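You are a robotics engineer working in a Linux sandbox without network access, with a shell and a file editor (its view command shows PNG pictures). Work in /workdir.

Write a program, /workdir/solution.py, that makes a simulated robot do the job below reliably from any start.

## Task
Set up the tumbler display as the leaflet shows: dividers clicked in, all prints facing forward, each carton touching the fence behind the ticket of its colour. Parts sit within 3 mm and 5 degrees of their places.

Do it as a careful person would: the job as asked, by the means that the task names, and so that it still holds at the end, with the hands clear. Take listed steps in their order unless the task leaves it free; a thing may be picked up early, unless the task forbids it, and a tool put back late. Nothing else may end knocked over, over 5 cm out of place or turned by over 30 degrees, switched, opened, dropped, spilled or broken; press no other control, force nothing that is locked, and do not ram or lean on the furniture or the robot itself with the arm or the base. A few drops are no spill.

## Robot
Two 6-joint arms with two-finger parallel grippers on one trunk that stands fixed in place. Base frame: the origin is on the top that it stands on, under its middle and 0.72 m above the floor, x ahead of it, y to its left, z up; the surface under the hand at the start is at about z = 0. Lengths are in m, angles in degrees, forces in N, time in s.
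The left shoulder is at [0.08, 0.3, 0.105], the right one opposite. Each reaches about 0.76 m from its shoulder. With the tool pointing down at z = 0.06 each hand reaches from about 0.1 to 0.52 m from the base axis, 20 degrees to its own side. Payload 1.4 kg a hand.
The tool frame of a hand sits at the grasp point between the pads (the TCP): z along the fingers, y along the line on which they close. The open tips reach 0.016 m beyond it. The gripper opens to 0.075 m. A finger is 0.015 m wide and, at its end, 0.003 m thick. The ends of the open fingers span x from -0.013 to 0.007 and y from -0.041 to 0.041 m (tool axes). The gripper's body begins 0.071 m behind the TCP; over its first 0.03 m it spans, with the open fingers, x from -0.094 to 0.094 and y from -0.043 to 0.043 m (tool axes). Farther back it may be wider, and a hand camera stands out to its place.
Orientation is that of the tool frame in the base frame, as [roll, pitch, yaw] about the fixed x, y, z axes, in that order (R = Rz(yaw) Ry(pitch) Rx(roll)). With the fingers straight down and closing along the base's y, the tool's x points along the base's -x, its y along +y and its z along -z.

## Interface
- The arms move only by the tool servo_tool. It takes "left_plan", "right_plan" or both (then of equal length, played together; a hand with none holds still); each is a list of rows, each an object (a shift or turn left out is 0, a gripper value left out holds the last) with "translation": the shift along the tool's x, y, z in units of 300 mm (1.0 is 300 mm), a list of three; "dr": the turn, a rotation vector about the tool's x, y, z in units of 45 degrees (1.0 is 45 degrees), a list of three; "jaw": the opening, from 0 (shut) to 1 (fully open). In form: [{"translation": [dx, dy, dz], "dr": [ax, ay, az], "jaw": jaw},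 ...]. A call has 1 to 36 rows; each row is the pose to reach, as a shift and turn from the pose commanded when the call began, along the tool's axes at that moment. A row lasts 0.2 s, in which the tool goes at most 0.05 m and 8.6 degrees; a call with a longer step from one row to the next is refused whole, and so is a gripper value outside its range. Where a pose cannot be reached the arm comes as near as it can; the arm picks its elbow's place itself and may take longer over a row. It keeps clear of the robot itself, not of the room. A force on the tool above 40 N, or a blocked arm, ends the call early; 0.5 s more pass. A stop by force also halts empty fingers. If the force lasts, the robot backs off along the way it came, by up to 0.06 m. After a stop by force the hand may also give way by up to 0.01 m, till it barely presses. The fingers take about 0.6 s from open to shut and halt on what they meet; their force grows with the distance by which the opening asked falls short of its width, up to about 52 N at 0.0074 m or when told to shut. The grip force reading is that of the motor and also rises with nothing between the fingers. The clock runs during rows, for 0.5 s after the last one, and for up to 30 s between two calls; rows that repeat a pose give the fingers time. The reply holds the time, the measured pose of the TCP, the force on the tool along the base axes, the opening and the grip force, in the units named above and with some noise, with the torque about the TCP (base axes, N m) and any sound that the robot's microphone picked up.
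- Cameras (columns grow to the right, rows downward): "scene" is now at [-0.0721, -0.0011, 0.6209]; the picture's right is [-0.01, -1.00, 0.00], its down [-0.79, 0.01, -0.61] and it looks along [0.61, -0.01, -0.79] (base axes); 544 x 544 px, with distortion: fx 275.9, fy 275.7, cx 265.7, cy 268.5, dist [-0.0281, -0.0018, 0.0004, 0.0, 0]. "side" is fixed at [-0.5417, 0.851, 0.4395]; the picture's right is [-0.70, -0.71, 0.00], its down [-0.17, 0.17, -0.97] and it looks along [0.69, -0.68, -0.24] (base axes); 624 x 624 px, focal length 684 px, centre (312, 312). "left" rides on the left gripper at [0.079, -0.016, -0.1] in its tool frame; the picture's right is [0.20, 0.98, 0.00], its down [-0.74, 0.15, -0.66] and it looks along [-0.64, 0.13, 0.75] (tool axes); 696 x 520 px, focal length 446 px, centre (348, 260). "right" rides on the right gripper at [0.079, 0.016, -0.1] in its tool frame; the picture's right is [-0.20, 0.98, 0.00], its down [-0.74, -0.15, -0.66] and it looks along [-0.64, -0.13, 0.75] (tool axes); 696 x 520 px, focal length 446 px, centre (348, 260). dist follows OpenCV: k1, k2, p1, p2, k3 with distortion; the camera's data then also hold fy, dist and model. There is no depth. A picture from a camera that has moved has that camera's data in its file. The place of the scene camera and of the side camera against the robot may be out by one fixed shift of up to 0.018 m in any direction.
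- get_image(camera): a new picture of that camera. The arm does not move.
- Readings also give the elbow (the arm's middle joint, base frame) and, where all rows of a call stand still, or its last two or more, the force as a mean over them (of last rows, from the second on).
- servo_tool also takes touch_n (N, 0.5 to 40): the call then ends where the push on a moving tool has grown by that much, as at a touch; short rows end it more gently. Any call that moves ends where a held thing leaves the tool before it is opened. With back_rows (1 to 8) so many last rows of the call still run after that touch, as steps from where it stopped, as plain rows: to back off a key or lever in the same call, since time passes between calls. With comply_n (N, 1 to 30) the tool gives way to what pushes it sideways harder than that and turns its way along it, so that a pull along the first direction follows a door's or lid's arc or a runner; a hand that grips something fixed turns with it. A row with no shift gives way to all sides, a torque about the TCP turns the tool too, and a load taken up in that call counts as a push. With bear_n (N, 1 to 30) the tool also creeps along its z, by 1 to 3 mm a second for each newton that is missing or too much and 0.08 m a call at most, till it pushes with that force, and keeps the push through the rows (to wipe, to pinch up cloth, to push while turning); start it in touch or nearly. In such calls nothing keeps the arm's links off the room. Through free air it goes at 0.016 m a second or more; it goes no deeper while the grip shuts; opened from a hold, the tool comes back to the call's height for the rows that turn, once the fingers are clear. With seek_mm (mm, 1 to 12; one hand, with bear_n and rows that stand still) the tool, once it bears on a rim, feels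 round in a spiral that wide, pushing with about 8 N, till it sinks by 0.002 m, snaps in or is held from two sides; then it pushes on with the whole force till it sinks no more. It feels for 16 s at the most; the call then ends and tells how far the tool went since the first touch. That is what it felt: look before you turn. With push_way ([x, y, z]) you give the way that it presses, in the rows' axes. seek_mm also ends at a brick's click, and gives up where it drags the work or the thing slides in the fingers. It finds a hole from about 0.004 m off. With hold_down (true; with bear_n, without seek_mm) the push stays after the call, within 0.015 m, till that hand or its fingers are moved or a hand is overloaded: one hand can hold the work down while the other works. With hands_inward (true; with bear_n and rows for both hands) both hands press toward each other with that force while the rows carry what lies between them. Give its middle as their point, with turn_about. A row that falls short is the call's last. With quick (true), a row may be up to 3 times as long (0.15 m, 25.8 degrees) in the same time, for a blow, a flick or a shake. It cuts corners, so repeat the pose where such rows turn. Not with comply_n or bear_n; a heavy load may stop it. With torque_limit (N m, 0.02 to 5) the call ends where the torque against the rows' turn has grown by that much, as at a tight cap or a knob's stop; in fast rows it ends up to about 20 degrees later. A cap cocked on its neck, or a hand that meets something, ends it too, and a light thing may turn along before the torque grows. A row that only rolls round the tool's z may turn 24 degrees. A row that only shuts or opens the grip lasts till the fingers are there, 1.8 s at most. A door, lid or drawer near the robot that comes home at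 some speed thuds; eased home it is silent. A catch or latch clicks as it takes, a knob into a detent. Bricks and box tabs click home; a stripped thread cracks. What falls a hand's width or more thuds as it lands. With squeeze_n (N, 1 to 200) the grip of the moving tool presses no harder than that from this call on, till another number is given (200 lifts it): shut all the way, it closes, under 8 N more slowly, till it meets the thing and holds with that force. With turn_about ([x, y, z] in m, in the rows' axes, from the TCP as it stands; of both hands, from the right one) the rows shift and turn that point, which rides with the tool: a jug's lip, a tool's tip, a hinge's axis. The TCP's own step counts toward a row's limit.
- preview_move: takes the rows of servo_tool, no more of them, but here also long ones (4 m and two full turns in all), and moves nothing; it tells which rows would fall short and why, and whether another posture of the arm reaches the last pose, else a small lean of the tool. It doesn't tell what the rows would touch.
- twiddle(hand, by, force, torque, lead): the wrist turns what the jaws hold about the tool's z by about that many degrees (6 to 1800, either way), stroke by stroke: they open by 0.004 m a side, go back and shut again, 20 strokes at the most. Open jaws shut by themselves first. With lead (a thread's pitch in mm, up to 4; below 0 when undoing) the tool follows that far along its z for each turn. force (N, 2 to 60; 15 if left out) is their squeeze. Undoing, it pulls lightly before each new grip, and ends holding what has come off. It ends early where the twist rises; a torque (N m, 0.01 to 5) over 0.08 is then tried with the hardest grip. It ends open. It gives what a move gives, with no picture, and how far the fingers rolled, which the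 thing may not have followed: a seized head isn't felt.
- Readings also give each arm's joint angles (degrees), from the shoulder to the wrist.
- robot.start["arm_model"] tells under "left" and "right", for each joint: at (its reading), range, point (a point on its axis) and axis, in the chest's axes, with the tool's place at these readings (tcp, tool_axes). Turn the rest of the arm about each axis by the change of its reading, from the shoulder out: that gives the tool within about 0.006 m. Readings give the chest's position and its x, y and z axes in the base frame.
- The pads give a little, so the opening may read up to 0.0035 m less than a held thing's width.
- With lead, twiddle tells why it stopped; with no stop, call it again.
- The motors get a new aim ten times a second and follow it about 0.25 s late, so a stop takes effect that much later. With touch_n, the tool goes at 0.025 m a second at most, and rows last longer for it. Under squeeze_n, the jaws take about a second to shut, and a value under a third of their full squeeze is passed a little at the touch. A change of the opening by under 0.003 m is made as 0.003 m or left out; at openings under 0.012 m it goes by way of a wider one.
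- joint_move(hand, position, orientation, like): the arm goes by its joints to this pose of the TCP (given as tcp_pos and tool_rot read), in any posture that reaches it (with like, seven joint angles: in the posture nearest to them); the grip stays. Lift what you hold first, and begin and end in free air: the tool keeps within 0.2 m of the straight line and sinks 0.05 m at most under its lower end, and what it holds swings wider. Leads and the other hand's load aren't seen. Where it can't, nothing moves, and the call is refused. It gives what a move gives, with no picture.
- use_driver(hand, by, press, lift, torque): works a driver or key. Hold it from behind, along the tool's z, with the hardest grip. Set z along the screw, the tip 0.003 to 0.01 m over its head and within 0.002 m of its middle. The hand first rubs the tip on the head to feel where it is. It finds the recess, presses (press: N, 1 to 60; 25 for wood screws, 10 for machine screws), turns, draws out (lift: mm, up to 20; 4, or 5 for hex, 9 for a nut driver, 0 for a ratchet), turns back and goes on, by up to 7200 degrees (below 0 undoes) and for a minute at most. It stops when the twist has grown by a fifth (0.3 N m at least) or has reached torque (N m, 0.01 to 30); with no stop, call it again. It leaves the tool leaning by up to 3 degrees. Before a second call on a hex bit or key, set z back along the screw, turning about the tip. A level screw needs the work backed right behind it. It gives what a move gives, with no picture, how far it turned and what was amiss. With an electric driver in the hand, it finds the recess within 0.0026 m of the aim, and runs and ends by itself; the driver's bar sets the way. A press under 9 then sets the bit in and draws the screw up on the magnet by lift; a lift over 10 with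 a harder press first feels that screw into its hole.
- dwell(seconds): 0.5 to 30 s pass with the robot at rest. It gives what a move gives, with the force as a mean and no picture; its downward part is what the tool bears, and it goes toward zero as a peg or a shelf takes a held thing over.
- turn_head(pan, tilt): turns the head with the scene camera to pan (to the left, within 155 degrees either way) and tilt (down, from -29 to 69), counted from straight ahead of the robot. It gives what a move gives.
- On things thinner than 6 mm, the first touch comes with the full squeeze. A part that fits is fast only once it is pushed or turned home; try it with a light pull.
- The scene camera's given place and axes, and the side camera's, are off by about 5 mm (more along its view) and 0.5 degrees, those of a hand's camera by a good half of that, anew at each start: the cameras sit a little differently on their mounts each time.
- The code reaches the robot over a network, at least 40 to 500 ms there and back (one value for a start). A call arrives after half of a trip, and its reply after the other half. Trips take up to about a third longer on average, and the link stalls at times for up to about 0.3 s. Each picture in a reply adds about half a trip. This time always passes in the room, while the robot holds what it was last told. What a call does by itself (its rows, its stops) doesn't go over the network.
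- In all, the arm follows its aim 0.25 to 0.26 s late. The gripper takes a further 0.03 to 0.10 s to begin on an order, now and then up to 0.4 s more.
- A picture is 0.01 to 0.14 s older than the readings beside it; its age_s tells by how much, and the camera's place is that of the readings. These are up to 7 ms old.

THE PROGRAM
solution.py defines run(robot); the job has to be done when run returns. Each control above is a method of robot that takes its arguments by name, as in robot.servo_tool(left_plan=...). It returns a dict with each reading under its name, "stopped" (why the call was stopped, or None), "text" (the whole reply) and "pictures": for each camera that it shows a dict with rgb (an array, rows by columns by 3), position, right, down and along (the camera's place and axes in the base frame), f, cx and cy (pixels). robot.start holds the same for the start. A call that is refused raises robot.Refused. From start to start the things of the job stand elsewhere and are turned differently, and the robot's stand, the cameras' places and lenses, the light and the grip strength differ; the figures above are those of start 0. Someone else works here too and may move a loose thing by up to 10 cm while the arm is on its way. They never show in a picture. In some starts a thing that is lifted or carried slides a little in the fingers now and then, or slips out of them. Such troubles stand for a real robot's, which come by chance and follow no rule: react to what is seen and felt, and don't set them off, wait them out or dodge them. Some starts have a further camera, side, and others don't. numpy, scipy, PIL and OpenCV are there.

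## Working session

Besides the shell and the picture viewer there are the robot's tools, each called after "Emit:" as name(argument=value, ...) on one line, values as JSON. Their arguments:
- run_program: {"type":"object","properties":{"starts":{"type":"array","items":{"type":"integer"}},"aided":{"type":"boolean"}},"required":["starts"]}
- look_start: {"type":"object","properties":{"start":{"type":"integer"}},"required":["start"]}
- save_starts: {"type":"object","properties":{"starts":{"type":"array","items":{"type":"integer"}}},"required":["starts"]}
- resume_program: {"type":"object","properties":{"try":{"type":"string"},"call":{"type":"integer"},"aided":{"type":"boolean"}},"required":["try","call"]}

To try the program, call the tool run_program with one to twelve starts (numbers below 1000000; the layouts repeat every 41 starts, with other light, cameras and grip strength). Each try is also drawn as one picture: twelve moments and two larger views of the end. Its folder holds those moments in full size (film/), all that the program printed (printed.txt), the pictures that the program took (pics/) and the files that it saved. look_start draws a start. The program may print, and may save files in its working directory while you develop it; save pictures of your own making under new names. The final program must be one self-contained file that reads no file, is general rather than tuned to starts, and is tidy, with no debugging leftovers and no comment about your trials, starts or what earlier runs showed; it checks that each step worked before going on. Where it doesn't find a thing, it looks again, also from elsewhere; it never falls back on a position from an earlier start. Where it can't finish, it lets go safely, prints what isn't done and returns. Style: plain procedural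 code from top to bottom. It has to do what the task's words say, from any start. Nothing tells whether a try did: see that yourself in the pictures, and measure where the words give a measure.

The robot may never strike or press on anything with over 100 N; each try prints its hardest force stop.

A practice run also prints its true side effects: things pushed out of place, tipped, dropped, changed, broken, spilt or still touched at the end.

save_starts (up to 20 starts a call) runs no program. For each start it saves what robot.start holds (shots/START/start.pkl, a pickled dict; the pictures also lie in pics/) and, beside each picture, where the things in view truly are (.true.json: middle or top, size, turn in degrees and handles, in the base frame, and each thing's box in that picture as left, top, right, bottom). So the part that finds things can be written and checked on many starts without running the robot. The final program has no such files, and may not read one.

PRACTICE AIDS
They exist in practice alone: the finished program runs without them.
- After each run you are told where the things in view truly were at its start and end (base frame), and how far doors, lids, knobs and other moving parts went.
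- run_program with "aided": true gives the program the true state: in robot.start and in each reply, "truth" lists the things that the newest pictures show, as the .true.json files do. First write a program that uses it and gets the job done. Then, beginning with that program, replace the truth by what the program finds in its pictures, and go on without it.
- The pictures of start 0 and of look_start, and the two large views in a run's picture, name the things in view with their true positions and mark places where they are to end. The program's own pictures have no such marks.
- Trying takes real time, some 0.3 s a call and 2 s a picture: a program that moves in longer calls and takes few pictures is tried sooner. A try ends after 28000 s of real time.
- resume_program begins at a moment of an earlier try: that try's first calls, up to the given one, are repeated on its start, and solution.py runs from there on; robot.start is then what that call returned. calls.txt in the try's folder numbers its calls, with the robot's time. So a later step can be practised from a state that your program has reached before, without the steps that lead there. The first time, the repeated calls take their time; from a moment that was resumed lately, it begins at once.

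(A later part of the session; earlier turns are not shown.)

```bash
cd /workdir; cat src/e_motion.py
```

```text
# ---------------------------------------------------------------- moving an arm

ROOM = [box(shift(z=-1), (4000, 4000, 1000)), box(shift(-0.04), (150, 80, 700)), box(np.eye(4), (100, 100, 100))]
PARKED = {hand: np.array([-25 * SIDE[hand], -30, 72, 48, 0, 0]) * DEG for hand in HANDS}
STIFFNESS = np.array([80, 80, 80, 10, 10, 10])
SHORT = 'the arm did not get there'
EMPTY = 0.0012
WEIGHT = {'header': 0.45, 'carton': 1.0}
FRICTION = np.array([0.12, 0.25, 0.14, 0.16, 0.18, 0.16]) * DEG


class Trouble(Exception):
    """A step did not work."""


def other(hand):
    return HANDS[1 - HANDS.index(hand)]


def read(reply):
    for hand, arm in ARMS.items():
        R = Rotation.from_euler('xyz', reply[hand + '_tool_rot'], degrees=True).as_matrix()
        q = (np.array(reply[hand + '_joint angles'])[[0, 1, 3, 4, 5, 6]] - (0, 0, 0, 0, 90, 0)) * DEG
        q[[0, 4, 5]] *= SIDE[hand]
        arm['q'] = angles_near(hand, pose(R, reply[hand + '_tcp_pos']), q)
        arm['width'] = reply[hand + '_gripper_width']
        arm['force'] = np.array(reply[hand + '_contact_force'])


def check_grips():
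    """Notes a part that has left the fingers as lost somewhere under them."""
    for hand in HANDS:
        for name in riders_of(hand):
            if ARMS[hand]['width'] < max(EMPTY, SIZE[THINGS[name]['kind']][1] * MM - 0.008):
                here = pose_of(name)
                set_thing(name, None, place(*here[:2, 3], yaw_of(here)), ON_TABLE, lost=True)
                raise Trouble(f'the {name} slipped out of the fingers')


def send(hand, aims, opening=None, **options):
    """Gives the motors these angles, a row each. Tells why the arm stopped early, if it did."""
    arm = ARMS[hand]
    for first in range(0, len(aims), 36):
        part = aims[first:first + 36]
        steps = [twist(inv(fk(hand, arm['aim'])) @ T) for T in fk(hand, part)]
        rows = [{'translation': list(v[:3] / 0.3), 'dr': list(v[3:] / (45 * DEG))} for v in steps]
        if opening is not None:
            rows[0]['jaw'] = float(np.clip(opening / OPENING, 0, 1))
        reply = WORLD['robot'].servo_tool(**{hand + '_plan': rows}, **options)
        DEV.sent(hand, part, opening, options, reply)  #D
        read(reply)
        arm['aim'] = part[-1]
        arm['heard'] += reply['text']
        check_grips()
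        if reply['stopped'] or 'out of reach' in reply['text']:
            DEV.say('  stopped:', reply['stopped'], [x for x in reply['text'].splitlines() if 'short' in x])  #D
            arm['aim'] = arm['q']
            return reply['stopped'] or SHORT
    return None


def in_rows(hand, way, step, angle):
    """Spaces rows along a finely sampled way, so that the tool goes at most a step and an angle from row to row."""
    D = inv(fk(hand, way[:-1])) @ fk(hand, way[1:])
    turns = Rotation.from_matrix(D[:, :3, :3]).magnitude()
    count = np.r_[0, np.cumsum(np.maximum(norm(D[:, :3, 3], axis=1) / step, turns / (angle * DEG)) + 1e-6)]
    marks = np.linspace(0, count[-1], int(count[-1]) + 2)[1:]
    return np.stack([np.interp(marks, count, angles) for angles in way.T], 1)


def drive(hand, way, step=0.008, angle=3, pushes=0, **options):
    """Takes the arm through true joint angles. The soft joints' aim leads by their friction and by their load:
    what the hand holds, and the pushes that it is to give (forces, and torques about the origin)."""
    arm, tools = ARMS[hand], fk(hand, way)
    pushes = pushes + np.zeros((len(way), 6))
    for name in riders_of(hand):
        kind = THINGS[name]['kind']
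        middle = (tools @ THINGS[name]['at'] @ shift(z=SIZE[kind][2] * MM / 2))[:, :3, 3]
        pushes += np.c_[0 * middle + (0, 0, 1), np.cross(middle, (0, 0, 1))] * WEIGHT.get(kind, 0)
    pushes[:, 3:] -= np.cross(tools[:, :3, 3], pushes[:, :3])
    way = motor_angles(hand, way) + arm['trim'] + np.einsum('nij,ni->nj', jacobian(hand, way), pushes) / STIFFNESS
    aims = [arm['aim']]
    for before, now in zip(np.vstack([arm['aim'] - FRICTION * arm['lead'], way]), way):
        arm['lead'] = np.clip(arm['lead'] + (now - before) / (0.06 * DEG), -1, 1)
        aims.append(np.clip(now + FRICTION * arm['lead'], LOW - 6 * DEG * (np.arange(6) % 2 == 0), HIGH + 1.5 * DEG))
    return send(hand, in_rows(hand, np.array(aims), step, angle), **options)


def reach(hand, T):
    """Joint angles for tool poses. Where the wrist cannot bend far enough, the tool leans outward about its TCP."""
    for _ in range(4):
        q = ik(hand, T)
        over = np.clip(q[..., 3] - ARMS[hand]['bias'][3] - HIGH[3] + DEG, 0, 6 * DEG)
        axis = shift(*T[..., :3, 3].T) @ turn(2, q[..., 0])
        T = axis @ turn(1, -0.7 * over) @ inv(axis) @ T
    return q


def between(A, B):
    """Poses along the straight line from A to B."""
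    v = twist(inv(A) @ B)
    count = int(max(norm(v[:3]) / (4 * MM), norm(v[3:]) / DEG)) + 3
    return A @ small_moves(np.linspace(0, 1, count + 1)[1:, None] * v)


def glide(hand, goals, step=0.008, pushes=None, **options):
    """Takes the tool along straight lines through these poses, each with its push. With pushes, the first
    pose is where it should be already."""
    if pushes is None:
        goals, pushes = [pose_of(hand)] + goals, np.zeros((len(goals) + 1, 6))
    lines = [between(A, B) for A, B in zip(goals, goals[1:])]
    way = reach(hand, np.concatenate(lines))
    if slack(way).min() < -7:
        raise Trouble('a pose is out of reach')
    pushes = np.vstack([np.linspace(a, b, len(line) + 1)[1:] for a, b, line in zip(pushes, pushes[1:], lines)])
    return drive(hand, way, step, pushes=pushes, **options)


def settle(hand, goal, point):
    """Takes the tool through free air to a pose, and trims the aim until the readings put a point that rides with
    the tool (base frame, at that pose) in its place."""
    arm = ARMS[hand]
    for _ in range(5):
        stop = glide(hand, [pose_of(hand), goal], 0.005, np.zeros((2, 6)))
        if stop and 'left the tool' not in stop:
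            raise Trouble('the hand met something')
        miss = carry(pose_of(hand) @ inv(goal), point[None])[0] - point
        DEV.say('    settle', f(miss), g(arm['trim'] / DEG, 2))  #D
        if norm(miss) < 0.001:
            break
        arm['trim'] = np.clip(arm['trim'] + 0.7 * (ik(hand, goal) - true_angles(hand)), -0.8 * DEG, 0.8 * DEG)


def push(force, T):
    """A force along the axes of the frame T at its origin, as a force and a torque about the base frame's."""
    force = T[:3, :3] @ force
    return np.r_[force, np.cross(T[:3, 3], force)]


def grip(hand, opening, squeeze=200):
    """Opens or shuts the fingers. Tells why they stopped early, if they did."""
    return send(hand, np.array([ARMS[hand]['aim']] * 3), opening, squeeze_n=squeeze)


def obstacles(*left_out):
    """Boxes for all that stands in the room, but for these things."""
    standing = [name for name, thing in THINGS.items() if thing['on'] not in HANDS and name not in left_out]
    zones = [box(pose_of(name), *zone) for name in standing for zone in KEEP_OUT.get(THINGS[name]['kind'], [])]
    return ROOM + boxes_of(standing) + zones + WORLD['unknown']


def load_balls(name):
    """Balls along the edges of a held thing, in the tool's frame."""
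    points = THINGS[name]['shape']['points']
    points = points[np.unique(np.round(points / 0.025), axis=0, return_index=True)[1]]
    return np.c_[carry(THINGS[name]['at'], points), np.full(len(points), 0.003)]


def arm_boxes(hand, q):
    """The room that the other arm must leave to this one."""
    frames = joint_frames(hand, q)
    return [box(shift(*BASE[hand]), (130, 130, 150), (0, 0, -105)), box(frames[1], (150, 150, 350), (0, 0, -10)),
            box(frames[2], (170, 140, 330), (-20, 0, -10)), box(frames[6], (260, 150, 300), (5, 0, -260))]


def clearance(hand, q, at_tool, boxes, others=True):
    """How far the arm at these angles is from the boxes and from what the robot keeps free round itself."""
    centres, radii = arm_balls(hand, q, at_tool)
    least = gap(centres, radii, boxes)
    tool, size = centres[..., -len(at_tool):, :], at_tool[:, 3]
    foot = tool - BASE[hand]
    foot[..., 2] = np.maximum(foot[..., 2], 0)
    frames = joint_frames(hand, q)
    least = np.minimum(least, ((frames[4][..., :3, 3] - BASE[hand]) * frames[0][..., :3, 0]).sum(-1) - 0.03)
    upper = carry(inv(frames[1]), tool)
    upper[..., 2] -= np.clip(upper[..., 2], 0, UPPER)
    least = np.minimum(least, (np.minimum(norm(foot, axis=-1) - 0.07, norm(upper, axis=-1) - 0.055) - size).min(-1))
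    rest = true_angles(other(hand)) if others else PARKED[other(hand)]
    return np.minimum(least, gap(centres, radii, arm_boxes(other(hand), rest)))


def find_way(hand, start, goal, at_tool, boxes):
    """A way between two sets of joint angles that keeps clear of the room, and how clear it is all along."""
    need = min(0.015, *(clearance(hand, np.array([start, goal]), at_tool, boxes) - 0.003))
    marks = np.r_[np.linspace(0, 1, 10)[1:] ** 2, np.linspace(1, 2, 9)[1:], 3 - np.linspace(1, 0, 10)[1:] ** 2]
    blend = np.maximum(0, 1 - np.abs(marks[:, None] - np.arange(4)))
    for scatters in ((0, 25, 15, 8, 30, 12, 6), (50, 30, 15, 8, 20, 10, 4), (70, 40, 25, 12, 30, 15, 6)) * 2:
        best = np.linspace(start, goal, 4)
        for attempt, scatter in enumerate(scatters):
            ways = np.repeat(best[None], 70 if scatter else 1, 0)
            noise = RANDOM.normal(size=(len(ways) - 1, 2, 6)) * 0.6 + RANDOM.normal(size=(len(ways) - 1, 1, 6)) * 0.8
            ways[1:, 1:3] = np.clip(ways[1:, 1:3] + noise * scatter * DEG * (0.5, 0.8, 0.8, 1, 0.6, 0.6),
                                    LOW + 6 * DEG, HIGH - 6 * DEG)
            gaps = clearance(hand, blend @ ways, at_tool, boxes)
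            lengths = norm(np.diff(blend @ ways, axis=1, prepend=ways[:, :1]), axis=-1)
            risk = 2500 * np.maximum(0, 0.045 - gaps) ** 2 + 2000 * np.maximum(0, need + 0.001 - gaps)
            best = ways[(lengths * (1 + risk) + 0.02 * risk).sum(1).argmin()]
            way = np.vstack([np.linspace(a, b, 40, endpoint=False) for a, b in zip(best, best[1:])] + [goal])
            gaps = clearance(hand, way, at_tool, boxes)
            if gaps.min() >= need and (attempt >= 3 or gaps[20:-20].min() > min(0.03, need + 0.012)):
                DEV.say('    travel', hand, attempt, 'gap', g(gaps[[0, 30, 60, 90, -1]] / MM, 0), g(gaps.min() / MM), g(goal / DEG, 0))  #D
                return way, gaps
    DEV.say('  no way', hand, g(gaps[::10] / MM, 0), g(start / DEG, 0), g(goal / DEG, 0))  #D
    raise Trouble('there is no clear way for the arm')


def travel(hand, goal, opening=None, wary=False):
    """Takes the arm to these true joint angles. The fingers shut to an opening before it, or open to it after.
    If wary, it stops short of a goal where the room is tight. Tells whether it went all the way."""
    arm = ARMS[hand]
    if opening is not None and opening < arm['width'] - 0.002:
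        grip(hand, opening)
    at_tool = np.vstack([hand_balls(hand, arm['width'])] + [load_balls(name) for name in riders_of(hand)])
    arm['trim'] = np.zeros(6)
    for attempt in range(3):
        way, gaps = find_way(hand, true_angles(hand), goal, at_tool, obstacles() + boxes_of(riders_of(other(hand))))
        count = np.flatnonzero(gaps > 0.028).max(initial=0) + 1 if wary and gaps[-1] < 0.018 else len(way)
        stop = drive(hand, way[:count], np.clip(gaps[:count] * 0.9, 0.012, 0.044), 7.5)
        if not stop and np.abs(arm['aim'] - arm['q']).max() < 4 * DEG:
            break
        arm['aim'] = arm['q']
        if attempt == 2 or stop not in (None, SHORT):
            raise Trouble(stop or SHORT)
    if opening is not None and opening > arm['width'] + 0.002 and count == len(way):
        grip(hand, opening)
    return count == len(way)


def parked(hand):
    return np.abs(true_angles(hand) - PARKED[hand]).max() < 10 * DEG


def park(hand):
    if not parked(hand):
        travel(hand, PARKED[hand])
```

```bash
cd /workdir; cat src/g_grasps.py src/f_looking.py
```

```text
# ---------------------------------------------------------------- choosing grasps

# The steps of the leaflet: each part with its place along the deck, in mm.
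LANES = {'yellow': -66, 'pink': 0, 'blue': 66}
STEPS = ([('header', 0)] + [('divider', x) for x in (-99, -33, 33, 99)] + [('fence', 0)]
         + [(kind, x) for kind in ('carton', 'ticket') for x in LANES.values()])
# For each kind of thing, in m and degrees: the opening to come with and to let go with, how far the hand stands
# back, how far it lifts, the length of the foot, its depth in the deck, the tilt and lean to go in with and how
# deep, how far it may seem to lean in its slot, and by how many mm and degrees it may seem off its place in the end.
HANDLING = {
    'header': dict(opening=0.03, loose=0.016, back=0.06, lift=0.027, foot=0.21, depth=0.031, tilt=4.5, lean=5,
                   deep=0.006, within=(3, 3, 4, 5, 2, 3)),
    'divider': dict(opening=0.022, loose=0.014, back=0.045, lift=0.035, foot=0.08, depth=0.01, tilt=6, lean=7,
                    deep=0.006, within=(4, 4, 5, 7, 5, 5)),
    'fence': dict(opening=0.022, loose=0.012, back=0.04, lift=0.035, foot=0.21, depth=0.011, tilt=5, lean=5,
                  deep=0.006, slant=2.2, within=(3, 3, 4, 9, 2, 3)),
    'ticket': dict(opening=0.02, loose=0.012, back=0.035, lift=0.035, foot=0.048, depth=0.011, tilt=7, lean=17,
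                   deep=0.003, slant=3.0, within=(3, 3, 4, 9, 5, 5)),
    'carton': dict(opening=0.075, loose=0.07, back=0.06, lift=0.03, foot=0.056, depth=0.0, tilt=9, lean=2.5,
                   within=(4.5, 2, 3, 5, 5, 4.5)),
    'deck': dict(opening=0.036, loose=0.03, back=0.04, lift=0.0)}

PRESS = {'divider': 26}


def homes(kind, x):
    """The place of a part on the deck; a plain part may go in either way round."""
    y, rim = {'header': (72, 38), 'divider': (8, 18), 'fence': (-52, 18), 'ticket': (-75, 18), 'carton': (-22.5, 18)}[kind]
    turns = {'divider': [90, -90], 'fence': [0, 180]}.get(kind, [0])
    return place(x * MM, y * MM, np.array(turns) * DEG, rim * MM - HANDLING[kind]['depth'])


def parts_for(kind, x):
    """The parts that are still to be set and would do for a step."""
    return [name for name, thing in THINGS.items() if thing['kind'] == kind and not thing.get('done')
            and LANES.get(thing.get('colour'), x) == x]


def grasp_set(kind):
    """Poses of the tool on a thing, how much each is disliked, and the way back from it in the tool's axes.
    The deck is held by its ridge."""
    tilts = np.arange(-60, 61, 7.5)
    if kind == 'header':
        spots = [(x, 160, a) for x in np.linspace(-75, 75, 5) for a in tilts]
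        spots += [(k * 80, z, k * a) for k in (-1, 1) for z in (70, 100, 130, 160) for a in np.arange(25, 101, 10)]
    else:
        xs, z = {'divider': (np.arange(-24, 25, 12), 38), 'fence': (np.arange(-82.5, 83, 16.5), 34), 'carton': ([0], 107),
                 'ticket': ([-6, 0, 6], 37), 'deck': (np.arange(-90, 91, 30), 38)}[kind]
        spots = [(x, z - 6 * abs(np.sin(a * DEG)) * (kind != 'deck'), a) for x in xs for a in tilts]
    faces = np.arange(0, 360, 90 if kind == 'carton' else 180) * DEG
    poses = np.array([shift(y=RIDGE[1][1] * MM * (kind == 'deck')) @ turn(2, face) @ shift(x * MM, 0, z * MM)
                      @ turn(1, np.pi + a * DEG) for x, z, a in spots for face in faces])
    best = {'header': 35, 'fence': 45}.get(kind, 0)
    dislike = [abs(abs(x) - best) / SIZE[kind][0] + (a / 70) ** 2 * (0.2 if kind == 'header' else 1) for x, _, a in spots]
    body = hand_balls('right', 0)[FINGERS:] * (1, 0, 1, 1)
    free = gap(carry(poses, body[:, :3]), body[:, 3], [box(np.eye(4), SIZE[kind])]) > 0.003
    away = np.tile([0, 0, -HANDLING[kind]['back']], (len(poses), 1))
    aside = (kind == 'header') & (np.abs(poses[:, 0, 3]) > 0.078)
    away[aside] = poses[aside, 0, :3] * np.sign(poses[aside, :1, 3]) * 0.055
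    return poses[free], np.repeat(dislike, len(faces))[free], shift(*away[free].T)


GRASPS = {kind: grasp_set(kind) for kind in HANDLING}


def entering(kind, end, side, at, tilt=1.0, lean=1.0):
    """The pose of a part against its place. It tilts to one end and leans to one side, so that one corner of its
    foot is the lowest; that corner is this far from where it is to end."""
    how = HANDLING[kind]
    corner = shift(end * how['foot'] / 2)
    return (corner @ shift(*at) @ turn(0, -side * lean * how['lean'] * DEG)
            @ turn(1, end * tilt * how['tilt'] * DEG) @ inv(corner))


# A ticket goes in leaning forward, for the hand has no room before the cartons. Then the opened
# fingers stand it up, so that it drops home: they are where they would hold it in this pose.
TICKET_GUIDE = shift(0, -0.0025, 0.04) @ turn(0, 22 * DEG) @ shift(z=-0.03)
# The poses of the tool from which it nudges a plate upright, how much each is disliked, and the opening to come with.
FENCE_SPOTS = [(x, a, face) for x in np.linspace(-0.099, 0.099, 13) for a in (-0.5, -0.25, 0, 0.25, 0.5) for face in (0, np.pi)]
NUDGES = {'ticket': (TICKET_GUIDE @ GRASPS['ticket'][0], GRASPS['ticket'][1], 0.02),
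          'fence': (np.array([shift(x, -0.009, 0.028) @ turn(0, 33 * DEG) @ turn(2, face) @ shift(z=0.007 * abs(a))
                              @ turn(1, np.pi + a) @ shift(z=-0.016) for x, a, face in FENCE_SPOTS]),
                    np.array([3 * abs(x) + a * a for x, a, _ in FENCE_SPOTS]), 0)}


def taking(kind, T):
    """The poses that the tool passes to take a thing at T, for each grasp."""
    G = T @ GRASPS[kind][0]
    return np.stack([G, G @ GRASPS[kind][2], shift(z=HANDLING[kind]['lift']) @ G])


def setting(kind, T, grasps=None):
    """The poses that the tool passes to set a part into its place T, for each grasp."""
    if kind == 'carton':
        seated, above = np.eye(4), entering(kind, 1, 1, (0.003, 0.008, 0.06), lean=0)
    else:
        seated = TICKET_GUIDE if kind == 'ticket' else np.eye(4)
        above = entering(kind, 1, -1, (0, 0, 0.03 + HANDLING[kind]['depth']), 0, kind == 'ticket')
    G, _, away = grasps or GRASPS[kind]
    return np.stack([T @ seated @ G, T @ seated @ G @ away, T @ above @ G])


def ease(hand, poses, opening, boxes, press=0):
    """How easily the arm takes all poses along the first axis, and presses down in the first with a force:
    from 0 (just) to 1; below 0 it can't. In the second, where the hand stands back, the tool may lean."""
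    q = ik(hand, poses)
    q[1, ..., 3] -= np.clip(q[1, ..., 3] - 75 * DEG, 0, 8 * DEG)
    score = np.minimum((slack(q - ARMS[hand]['bias']).min(0) - 1) / 20, 1)
    some = score > 0
    if press and some.any():
        aim = q[0, some] - press * jacobian(hand, q[0, some])[:, 2] / STIFFNESS
        room = clearance(hand, aim, hand_balls(hand, 0)[FINGERS:], ROOM[1:], False) / 0.015
        score[some] = np.minimum(score[some], np.minimum(slack(aim - ARMS[hand]['bias']) / 10 + 0.2, room))
    if boxes and some.any():
        balls = hand_balls(hand, opening)
        body = clearance(hand, q[:, some], balls[FINGERS:], boxes, False) / 0.015
        fingers = (gap(carry(poses[:, some], balls[:FINGERS, :3]), balls[:FINGERS, 3], boxes) + 0.002) / 0.005
        score[some] = np.minimum(score[some], np.minimum(body, fingers).min(0))
    return score


def grasp_scores(name, sources, places):
    """For each hand, each pair of a source and a place, and each grasp: how well it brings a part there."""
    kind = THINGS[name]['kind']
    boxes, how = obstacles(name), HANDLING[kind]
    both = np.array([np.minimum(ease(hand, taking(kind, sources[:, None]), how['opening'], boxes),
                                ease(hand, setting(kind, places[:, None]), how['loose'], boxes, PRESS.get(kind)))
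                     for hand in HANDS])
    tried = THINGS[name].setdefault('tried', np.zeros((2, 1, both.shape[-1])))
    return np.where(both > 0, np.sqrt(np.abs(both)) - 0.5 * GRASPS[kind][1] - tried, -np.inf)


def best_grasp(name, places):
    """The score, hand, grasp and place with which a part gets most easily to one of these places (base frame)."""
    scores = grasp_scores(name, pose_of(name)[None], places)
    hand, k, grasp = np.unravel_index(scores.argmax(), scores.shape)
    return scores.max(), HANDS[hand], grasp, k

# ---------------------------------------------------------------- looking at things

# How squarely a camera is to look at a thing's front or back, from and to.
ANYHOW, FACE_ON, EDGE_ON = (0, 1), (0.47, 1), (0, 0.4)


def look(eyes, *names):
    """Looks for these things with these cameras, the best view of each first; gives those that were found."""
    views, found = [take_view(eye) for eye in eyes], set()
    for name in names:
        for view in sorted(views, key=lambda view: blur(view, pose_of(view['camera']), name, boxes_of(THINGS))):
            if locate(view, name):
                found.add(name)
                if 'votes' in THINGS[name]:
                    read_print(view, name)
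    return found


def blur(view, camera, name, boxes, balls=None):
    """About how many mm a thing's pose stays in doubt after a picture from a camera at this pose."""
    here, model = pose_of(name), THINGS[name]['shape']
    T = inv(camera) @ here
    some = {key: model[key][::1 + len(model['points']) // 300] for key in ('points', 'ways')}
    k, uv, normals = in_sight(view, some, T, [(to_box @ here, half) for to_box, half in boxes])
    points = carry(T, some['points'][k])
    if balls is not None:
        centres, rays = carry(inv(camera), balls[0]), points / norm(points, axis=1)[:, None]
        along = np.clip(rays @ centres.T, 0, norm(points, axis=1)[:, None])
        free = (norm(along[..., None] * rays[:, None] - centres, axis=-1) > balls[1] + 0.005).all(1)
        points, normals = points[free], normals[free]
    a = np.c_[normals, -(normals * points[:, :2]).sum(1) / points[:, 2]] * view['K'][0, 0] / points[:, 2:] * MM
    J = np.c_[a, np.cross(points - T[:3, 3], a) / 0.06]
    return np.trace(inv(J.T @ J / (1 + len(J) / 150) + np.eye(6) / 100)) ** 0.5 + 0.2 * len(some['points']) / (len(J) + 5)


def viewpoint(hand, names, facing, others=True):
    """How good the best safe view of these things is for a hand's camera (less is better), and the joint angles
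    for it. The other arm counts as it stands, or as parked."""
    target = carry(pose_of(names[0]), THINGS[names[0]]['shape']['points']).mean(0)[None]
    q = RANDOM.uniform(LOW + 10 * DEG, HIGH - 10 * DEG, (100000, 6))
    q[:, 0] = np.arctan2(*(target[0] - BASE[hand])[1::-1]) + RANDOM.uniform(-1, 1, len(q))
    q[:, 3] = np.clip(RANDOM.uniform(90, 210, len(q)) * DEG - q[:, 1] - q[:, 2], LOW[3] + 0.15, HIGH[3] - 0.15)
    cameras = fk(hand, q) @ camera_mount(hand)
    x, y, z = carry(inv(cameras), target)[:, 0].T
    square = np.abs((cameras[:, :3, 3] - target) @ pose_of(names[0])[:3, 1]) / norm([x, y, z], axis=0)
    q = q[(square >= facing[0]) & (square <= facing[1]) & (np.abs(x) < 0.45 * z) & (np.abs(y + 0.2 * z) < 0.3 * z)
          & (z > 0.16) & (z < 0.55)][:4000]
    rest = true_angles(other(hand)) if others else PARKED[other(hand)]
    room = clearance(hand, q, hand_balls(hand, OPENING), obstacles() + boxes_of(riders_of(other(hand))), others)
    room *= gap(*arm_balls(hand, q, hand_balls(hand, OPENING)), arm_boxes(other(hand), rest)) > 0.06
    q = q[room > max(0.012, min(0.04, 0.7 * room.max(initial=0)))][:200 if others else 80]
    view = {'K': ARMS[hand]['K'], 'free': np.pad(np.full((480, 656), 9.0), 20)}
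    mask_fingers(view, camera_mount(hand), OPENING)
    balls = arm_balls(other(hand), rest, hand_balls(other(hand), ARMS[other(hand)]['width']))
    boxes = [b for b in boxes_of(THINGS) if gap(target[None], 0, [b]) < 0.2]
    costs = [sum(blur(view, camera, name, boxes, balls) for name in names) for camera in fk(hand, q) @ camera_mount(hand)]
    costs += 0.15 * norm(q - true_angles(hand), axis=1)
    DEV.say('    watch', hand, names, len(q), g(np.sort(costs)[:3], 2))  #D
    return (costs.min(), q[costs.argmin()]) if len(q) else (np.inf, None)


def best_eyes(name, facing):
    """The hands, the one first whose camera sees a part and its base better; one that is at work is preferred."""
    return sorted(HANDS, key=lambda hand: viewpoint(hand, (name, THINGS[name]['on']), facing, False)[0] * (1 + 0.3 * parked(hand)))


def watch(hand, *names, facing=ANYHOW):
    """Takes a hand to where its camera has a good view of these things. Tells whether there is such a place."""
    _, q = viewpoint(hand, names, facing)
    if q is not None:
        travel(hand, q, OPENING)
    return q is not None


def approach(hand, goal, name, opening=None):
    """Takes the tool to a pose near a thing. Where the room is tight, it looks from a little way off first."""
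    at = inv(pose_of(name)) @ goal
    if not travel(hand, reach(hand, goal), opening, wary=True):
        look([hand], THINGS[name]['on'] or name)
        travel(hand, reach(hand, pose_of(name) @ at), opening)
```

```bash
cd /workdir; cat src/h_parts.py
```

```text
# ---------------------------------------------------------------- taking and setting the parts
# The thing 'place' is where the held part is to go: on the deck, or back in its rack.

CARTON_SQUEEZE = 9


def lose(name):
    THINGS[name]['lost'] = True
    raise Trouble(f'the {name} is not where it was')


def upright(name):
    """A thing's pose, but for the lean of a small plate in its slot: closing fingers take that out."""
    T = pose_of(name)
    return T if THINGS[name]['kind'] == 'header' else place(*T[:2, 3], yaw_of(T), T[2, 3])


def close_on(hand, name, chosen, thickness):
    """Comes up to a thing, looking as it goes, and grips it with the chosen grasp. Gives that grasp's pose."""
    kind, base = THINGS[name]['kind'], THINGS[name]['on']
    grasp, _, away = (part[chosen] for part in GRASPS[kind])
    approach(hand, upright(name) @ grasp @ away, name, HANDLING[kind]['opening'])
    doubt(name, IN_SLOT if base else ON_TABLE)
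    for ahead in (0.5, 0):
        if name not in look([hand], *[base] * bool(base), name):
            lose(name)
        ARMS[hand]['away'] = shift(*away[:3, 3] * (1 - ahead))
        if glide(hand, [upright(name) @ grasp @ shift(*away[:3, 3] * k) for k in (ahead + 0.4, ahead)]):
            raise Trouble(f'the hand met something on its way to the {name}')
    stop = grip(hand, 0, CARTON_SQUEEZE if kind == 'carton' else 200)
    DEV.say('  gripped', ARMS[hand]['width'], f(inv(pose_of(name) @ grasp) @ pose_of(hand)))  #D
    if stop or not max(EMPTY, thickness - 0.0035) < ARMS[hand]['width'] < thickness + 0.002:
        grip(hand, HANDLING[kind]['opening'])
        lose(name)
    return grasp


def let_go(hand, opening):
    """Opens the fingers and draws the hand back the way it came."""
    grip(hand, opening)
    away, ARMS[hand]['away'] = ARMS[hand]['away'], None
    glide(hand, [pose_of(hand) @ away])


def in_lane(name):
    """Tells whether this is a carton that is down in its lane."""
    if name not in CARTONS:
        return False
    miss = twist(inv(pose_of('deck') @ homes('carton', LANES[THINGS[name]['colour']])[0]) @ pose_of(name))
    return (np.abs(miss) < (0.01, 0.05, 0.03, 0.25, 0.25, 0.25)).all()


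def take(hand, name, chosen):
    """Takes a part with this grasp and lifts it out."""
    kind = THINGS[name]['kind']
    THINGS[name]['tried'][HANDS.index(hand), 0, chosen] += 0.15 * (kind != 'carton')
    grasp = close_on(hand, name, chosen, SIZE[kind][1] * MM)
    start = upright(name)
    lift = 0.006 if in_lane(name) else HANDLING[kind]['lift'] + (THINGS[name]['on'] == 'deck') * 0.02
    x, _, z, _, pitch, _ = twist(inv(grasp) @ inv(start) @ pose_of(hand))
    held = grasp @ shift(x, 0, z) @ turn(1, pitch)
    set_thing(name, hand, inv(held), [0] * 6, retries=0)
    if glide(hand, [start @ shift(z=lift) @ held]):
        raise Trouble(f'the {name} did not come out')
    slid(name, (2.5, 0.3, 2.5, 0.5, 2, 0.5))
    look([hand], name)


def tool_for(name, T):
    """The tool's pose with a held part at the pose T against its place."""
    return pose_of('place') @ T @ inv(THINGS[name]['at'])


def put(hand, name, stages, end=0, step=0.003):
    """Takes a held part through stages against its place: a pose each, and the force (N)
    with which the middle or an end of its foot is to push there."""
    foot, stages = pose_of('place') @ shift(end * HANDLING[THINGS[name]['kind']]['foot'] / 2), stages[:1] + stages
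    stop = glide(hand, [tool_for(name, T) for T, _ in stages], step, [push(force, foot) for _, force in stages], angle=1.2)
    if stop:
        raise Trouble(f'with the {name}: {stop}')


def offset(name, end=0):
    """Where the middle or an end of a part's foot is against its place, and how it is turned."""
    corner = shift(end * HANDLING[THINGS[name]['kind']]['foot'] / 2)
    return twist(inv(pose_of('place') @ corner) @ pose_of(name) @ corner)


def measure(eyes, name, end=0):
    """Looks at a part and at what it is to go into, and gives its offset."""
    base = THINGS['place']['on']
    if THINGS[name]['on'] in HANDS:
        slid(name, IN_HAND)
    found = look(eyes, base, name)
    for thing in (base, name):
        if thing not in found and thing not in look({*eyes, 'scene'}, thing):
            lose(thing)
    DEV.say('  offset', f(offset(name, end)), 'sd', f(np.sqrt(np.diag(doubt_between(name, base, pose_of(name))))), [ARMS[h]['force'] for h in HANDS if riders_of(h)])  #D
    DEV.check(name)  #D
    return offset(name, end)


def observe(hand, name):
    """Brings the other hand to where it sees a held part at its place. Gives the cameras to look with."""
    watching = watch(other(hand), name, THINGS['place']['on'])
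    return [other(hand)] * watching + [hand] + ['scene'] * (name == 'header' or not watching)


def feel(hand, name, end, pose_for, at, way, mark, most, load=0.0, peck=0.0):
    """Slides a corner of a held part from a point along a way, bearing down with a load (N), until it has passed
    a mark on that way or holds against the most push. Gives where it got to, and whether it was held. With a
    peck (N) the corner is pressed down wherever it catches, and counts as held only if it then sinks."""
    way, force = np.array(way), 0.0
    if peck:
        put(hand, name, [(pose_for(at), (0, 0, -peck))], end)
    start = now = offset(name, end)[:3]
    for _ in range(36):
        here = at + way * ((now - at) @ way)
        put(hand, name, [(pose_for(here + 0.0015 * way), force * way - (0, 0, load))], end)
        before, now = now, offset(name, end)[:3]
        gone = (now - before) @ way
        DEV.trail.append(np.r_[now / MM, force])  #D
        if peck and (now[2] < max(start[2], before[2] - 0.0006) or force > 1.2):
            here = at + way * ((now - at) @ way - 0.0005 * force)
            put(hand, name, [(pose_for(here), -0.4 * way - (0, 0, peck))], end)
            DEV.trail.append(np.r_[offset(name, end)[:3] / MM, -peck])  #D
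            if offset(name, end)[2] < start[2] - 0.0017:
                DEV.felt(way, start, True)  #D
                return offset(name, end)[:3], True
        force = max(0.0, force + 0.5 * (gone < 0.0007) - 0.4 * (gone > 0.0025))
        if force > most or now @ way > mark:
            break
    DEV.felt(way, start, force > most and not peck)  #D
    return now, force > most and not peck


def bearable(name, end):
    """The pushes (N) along a held plate and down that a corner of its foot takes without its turning in the fingers."""
    x, _, z = inv(THINGS[name]['at'])[:3, 3]
    return np.clip(0.22 / z, 1.4, 2.4), np.clip(0.25 / abs(end * HANDLING[THINGS[name]['kind']]['foot'] / 2 - x), 2, 3.5)


def find_slot(hand, name):
    """Lowers one corner of a held plate beside its slot, and feels for the slot and then for its end.
    The place is moved to where it was felt. Gives that end and the side that the plate leans to."""
    kind, goal, rim = THINGS[name]['kind'], THINGS['place']['at'], THINGS['place']['depth']
    ways = [(end, side) for end in (-1, 1) for side in (-1, 1) if kind != 'ticket' or side < 0]
    q = ik(hand, np.array([[tool_for(name, entering(kind, *way, (0, 0, z))) for way in ways] for z in (rim + 0.02, rim - 0.005)]))
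    room = np.minimum(clearance(hand, q, hand_balls(hand, 0.004), obstacles()) / MM, slack(q)).min(0)
    liking = [2 * bearable(name, end)[1] + 2 * end * goal[1, 0] - 3 * side * goal[1, 1] * (kind == 'fence') for end, side in ways]
    end, side = ways[(np.minimum(room, 12) + liking - 20 * (room < 0)).argmax()]
    DEV.say('  ways', g(room), end, side, g(bearable(name, end)))  #D
    pose_for, inset = partial(entering, kind, end, side), 0.005 - 0.002 * (end * goal[1, 0] < -0.5)
    along, down = bearable(name, end)
    approach(hand, tool_for(name, pose_for((-end * inset, -side * 0.003, rim + 0.03))), 'place')
    eyes = observe(hand, name)
    for back in (0.0035, 0.005, 0.0025, 0.0065):
        measure(eyes, name, end)
        at = np.array([-end * inset, -side * back, rim + 0.007])
        glide(hand, [tool_for(name, pose_for(at + (0, 0, z))) for z in (0.006, 0.003)], 0.005)
        measure(eyes, name, end)
        settle(hand, tool_for(name, pose_for(at)), (pose_of('place') @ shift(end * HANDLING[kind]['foot'] / 2))[:3, 3] + (0, 0, at[2]))
        top, rests = feel(hand, name, end, pose_for, at, (0, 0, -1), 0.006 - rim, 1.4)
        at[2] = top[2] - 0.001
        now, sunk = feel(hand, name, end, pose_for, at, (0, side, 0), 0.005, 3.4, 1.3, down) if rests else (top, False)
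        if sunk and abs(now[1]) < 0.0045:
            at[1:] = now[1], top[2] - HANDLING[kind]['deep']
            now, stops = feel(hand, name, end, pose_for, at, (end, 0, 0), 0.009, along, 0.8)
            put(hand, name, [(pose_for((now[0], *at[1:])), (0, 0, -1.5))], end)
            now = offset(name, end)[:3]
            DEV.say('  felt', f(now - (0, 0, rim)), 'top', f(top - (0, 0, rim)), stops)  #D
            if stops and now[2] < top[2] - 0.0012:
                THINGS['place']['at'] = goal @ shift(end * max(end * now[0] - 0.0008, -0.0025), now[1], top[2] - rim)
                return end, side
        glide(hand, [shift(z=rim + 0.014 - offset(name, end)[2]) @ pose_of(hand)], 0.005)
    raise Trouble(f'the {name} does not find its slot')


def check_seat(name):
    """Takes a close look at a part that was set in, and a second one if it seems off. Tells whether it sits right."""
    kind, thing, looks = THINGS[name]['kind'], THINGS[name], 0
    facing = ANYHOW if kind == 'carton' else FACE_ON
    set_thing('place', thing['on'], thing['home'], [0] * 6)
    thing['at'] = thing['home']
    for hand in best_eyes(name, facing) * 2:
        set_thing(name, thing['on'], thing['home'], (3, 7, 0.5, 0.5, 0.5, 3) if kind == 'carton' else (1, 0.7, 3, 3.5, 1.5, 0.4))
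        if inspect(name, [hand], facing):
            DEV.say('  seat', name, f(offset(name)))  #D
            DEV.check(name)  #D
            right = (np.abs(offset(name)) <= np.array(HANDLING[kind]['within']) * np.repeat([MM, DEG], 3)).all()
            looks += 1
            if right or looks == 2:
                return right
    return False if looks else lose(name)


def release(hand, name):
    """Lets a part go in its place and checks that it sits there."""
    set_thing(name, THINGS['place']['on'], THINGS[name]['home'], IN_SLOT)
    let_go(hand, HANDLING[THINGS[name]['kind']]['loose'])
    if not check_seat(name):
        raise Trouble(f'the {name} does not sit right')


def insert(hand, name):
    """Sets a held plate into its slot and presses it home; a divider must click."""
    kind, rim = THINGS[name]['kind'], THINGS['place']['depth']
    ARMS[hand]['heard'] = ''
    end, side = find_slot(hand, name)
    force = (end * 0.8 * bearable(name, end)[0], 0, -1.5)
    put(hand, name, [(entering(kind, end, side, (end * 0.001, 0, rim - deep), tilt, lean), force)
                     for deep, tilt, lean in ((0.006, 1, 1), (0.006, 1, 0), (0.008, 0, 0))] + [(np.eye(4), (0, 0, -2))], end)
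    DEV.say('  level', f(offset(name)))  #D
    if max(offset(name, end)[2] for end in (-1, 1)) > rim - 0.001:
        raise Trouble(f'the {name} sticks on the rim of its slot')
    clicks, before = kind == 'divider' and THINGS['place']['on'] == 'deck', 2
    for force in (12, 18, 24, 30, 35) if clicks else (4, 7, 11):
        put(hand, name, [(np.eye(4), (0, 0, -before)), (np.eye(4), (0, 0, -force))])
        DEV.say('  press', force, f(offset(name)), ARMS[hand]['force'], [x for x in ARMS[hand]['heard'].splitlines() if 'heard' in x])  #D
        before, home = force, 'snap' in ARMS[hand]['heard'] if clicks else offset(name)[2] < 0.001
        if home:
            break
    put(hand, name, [(np.eye(4), (0, 0, -force)) for force in (before, 1, 0)], step=0.006)
    if not home and (clicks or offset(name)[2] > rim / 2):
        raise Trouble(f'the {name} does not go home')
    release(hand, name)


def lean_of(hand, name):
    """How far a seated plate leans forward in the play of its slot, as a hand's camera sees it; NaN if it doesn't."""
    thing = THINGS[name]
    set_thing(name, thing['on'], thing['home'], (0.7, 0.4, 0.4, 4.2, 0.3, 0.3))
    lean = twist(inv(thing['home']) @ thing['at'])[3] if name in look([hand], thing['on'], name) else np.nan
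    DEV.say('  lean', name, g(lean / DEG))  #D
    DEV.check(name)  #D
    return lean


def leaning(name):
    """Looks along a seated plate from two places. Gives 1 or -1 if it leans forward or back by nearly all of its play."""
    leans = []
    for hand in np.repeat(best_eyes(name, EDGE_ON), 2):
        if len(leans) < 2:
            park(other(hand))
            lean = lean_of(hand, name) if watch(hand, name, THINGS[name]['on'], facing=EDGE_ON) else np.nan
            leans += [] if np.isnan(lean) else [lean]
    return int(np.clip(sum(leans) / max(1, len(leans)) / (HANDLING[THINGS[name]['kind']]['slant'] * DEG), -1, 1))


def tip_ticket(hand, name, guide, side):
    """Rocks a ticket between the opened fingers, so that it drops home, and tips it from the side that it leans to
    until it is past upright. Its foot then stands in the middle of the slot, where it can't lean far."""
    ARMS[hand]['away'] = inv(guide) @ shift(z=0.03) @ guide
    glide(hand, [pose_of('place') @ shift(y=y * side) @ guide for y in (0.002, -0.002, 0.001)], 0.002, opening=0.011)
    grip(hand, 0.007)
    lean = 0.4 * DEG
    for _ in range(4):
        guide = shift(y=side * min(0.03 * (lean + 3 * DEG), 0.0025)) @ guide
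        settle(hand, pose_of('place') @ guide, (pose_of('place') @ guide)[:3, 3])
        lean = side * lean_of(hand, name)
        if not lean > -2 * DEG:
            break
    let_go(hand, 0.018)


def nudge_plate(name, side):
    """Brings a hand to a plate that leans to a side, and stands it up: a ticket between the opened fingers, the fence
    with the shut ones from the front, each time a little farther. Tells whether a hand gets there."""
    thing = THINGS[name]
    guides, dislike, opening = NUDGES[thing['kind']]
    tools = pose_of('place') @ guides
    eases = np.array([ease(hand, np.stack([tools, shift(z=0.03) @ tools]), opening, obstacles(name)) for hand in HANDS])
    if eases.max() <= 0:
        return False
    liking = eases - 0.5 * dislike + RANDOM.uniform(0, 0.15, eases.shape) - 0.2 * np.c_[[parked(hand) for hand in HANDS]]
    k, chosen = np.unravel_index(np.where(eases > 0, liking, -9).argmax(), eases.shape)
    hand, guide = HANDS[k], guides[chosen]
    DEV.say('NUDGE', name, hand, side, f(guide), eases.max())  #D
    park(other(hand))
    approach(hand, pose_of('place') @ shift(z=0.03) @ guide, name, opening)
    ARMS[hand]['away'] = inv(guide) @ shift(0, -0.012 * (name == 'fence'), 0.03) @ guide
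    advance = [(0, 0.0055 + 0.0015 * thing['nudges'], 0)] * (name == 'fence')
    for at in [(0, 0, 0.016), (0, 0, 0)] + advance:
        look([hand], thing['on'], name)
        goal = pose_of('place') @ shift(*at) @ guide
        settle(hand, goal, (goal @ shift(z=0.016))[:3, 3])
    thing['nudges'] += 1
    if name == 'fence':
        DEV.check(name)  #D
        let_go(hand, 0)
    else:
        tip_ticket(hand, name, guide, side)
    return True


def straighten(name):
    """Nudges a seated plate for as long as it leans in its slot, three times at the most. The cartons leave the fence
    leaning forward, and only that lean can be taken out."""
    thing = THINGS[name]
    for _ in range(4):
        side = 1 if not check_seat(name) or name == 'fence' and not thing['nudges'] else leaning(name)
        if not side or name == 'fence' and side < 0:
            return
        if thing['nudges'] >= 3 or not nudge_plate(name, side):
            break
    print(f'The {name} may lean in its slot.')


def insert_ticket(hand, name):
    """Puts a ticket's foot into its slot, then stands it up with the opened fingers, so that it drops home."""
    rim = THINGS['place']['depth']
    end, side = find_slot(hand, name)
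    put(hand, name, [(entering('ticket', end, side, (end * 0.001, 0, rim - 0.004), tilt), (end * 1.5, 0, -1.5))
                     for tilt in (1, 0, 0)], end)
    DEV.say('  level', f(offset(name)))  #D
    if max(offset(name, end)[2] for end in (-1, 1)) > rim - 0.0008:
        raise Trouble(f'the {name} sticks on the rim of its slot')
    put(hand, name, [(inv(pose_of('place')) @ pose_of(name), (0, 0, 0))])
    guide = TICKET_GUIDE @ inv(THINGS[name]['at'])
    set_thing(name, THINGS['place']['on'], THINGS[name]['home'], IN_SLOT)
    grip(hand, 0.008)
    tip_ticket(hand, name, guide, 1)
    if not check_seat(name):
        straighten(name)
```

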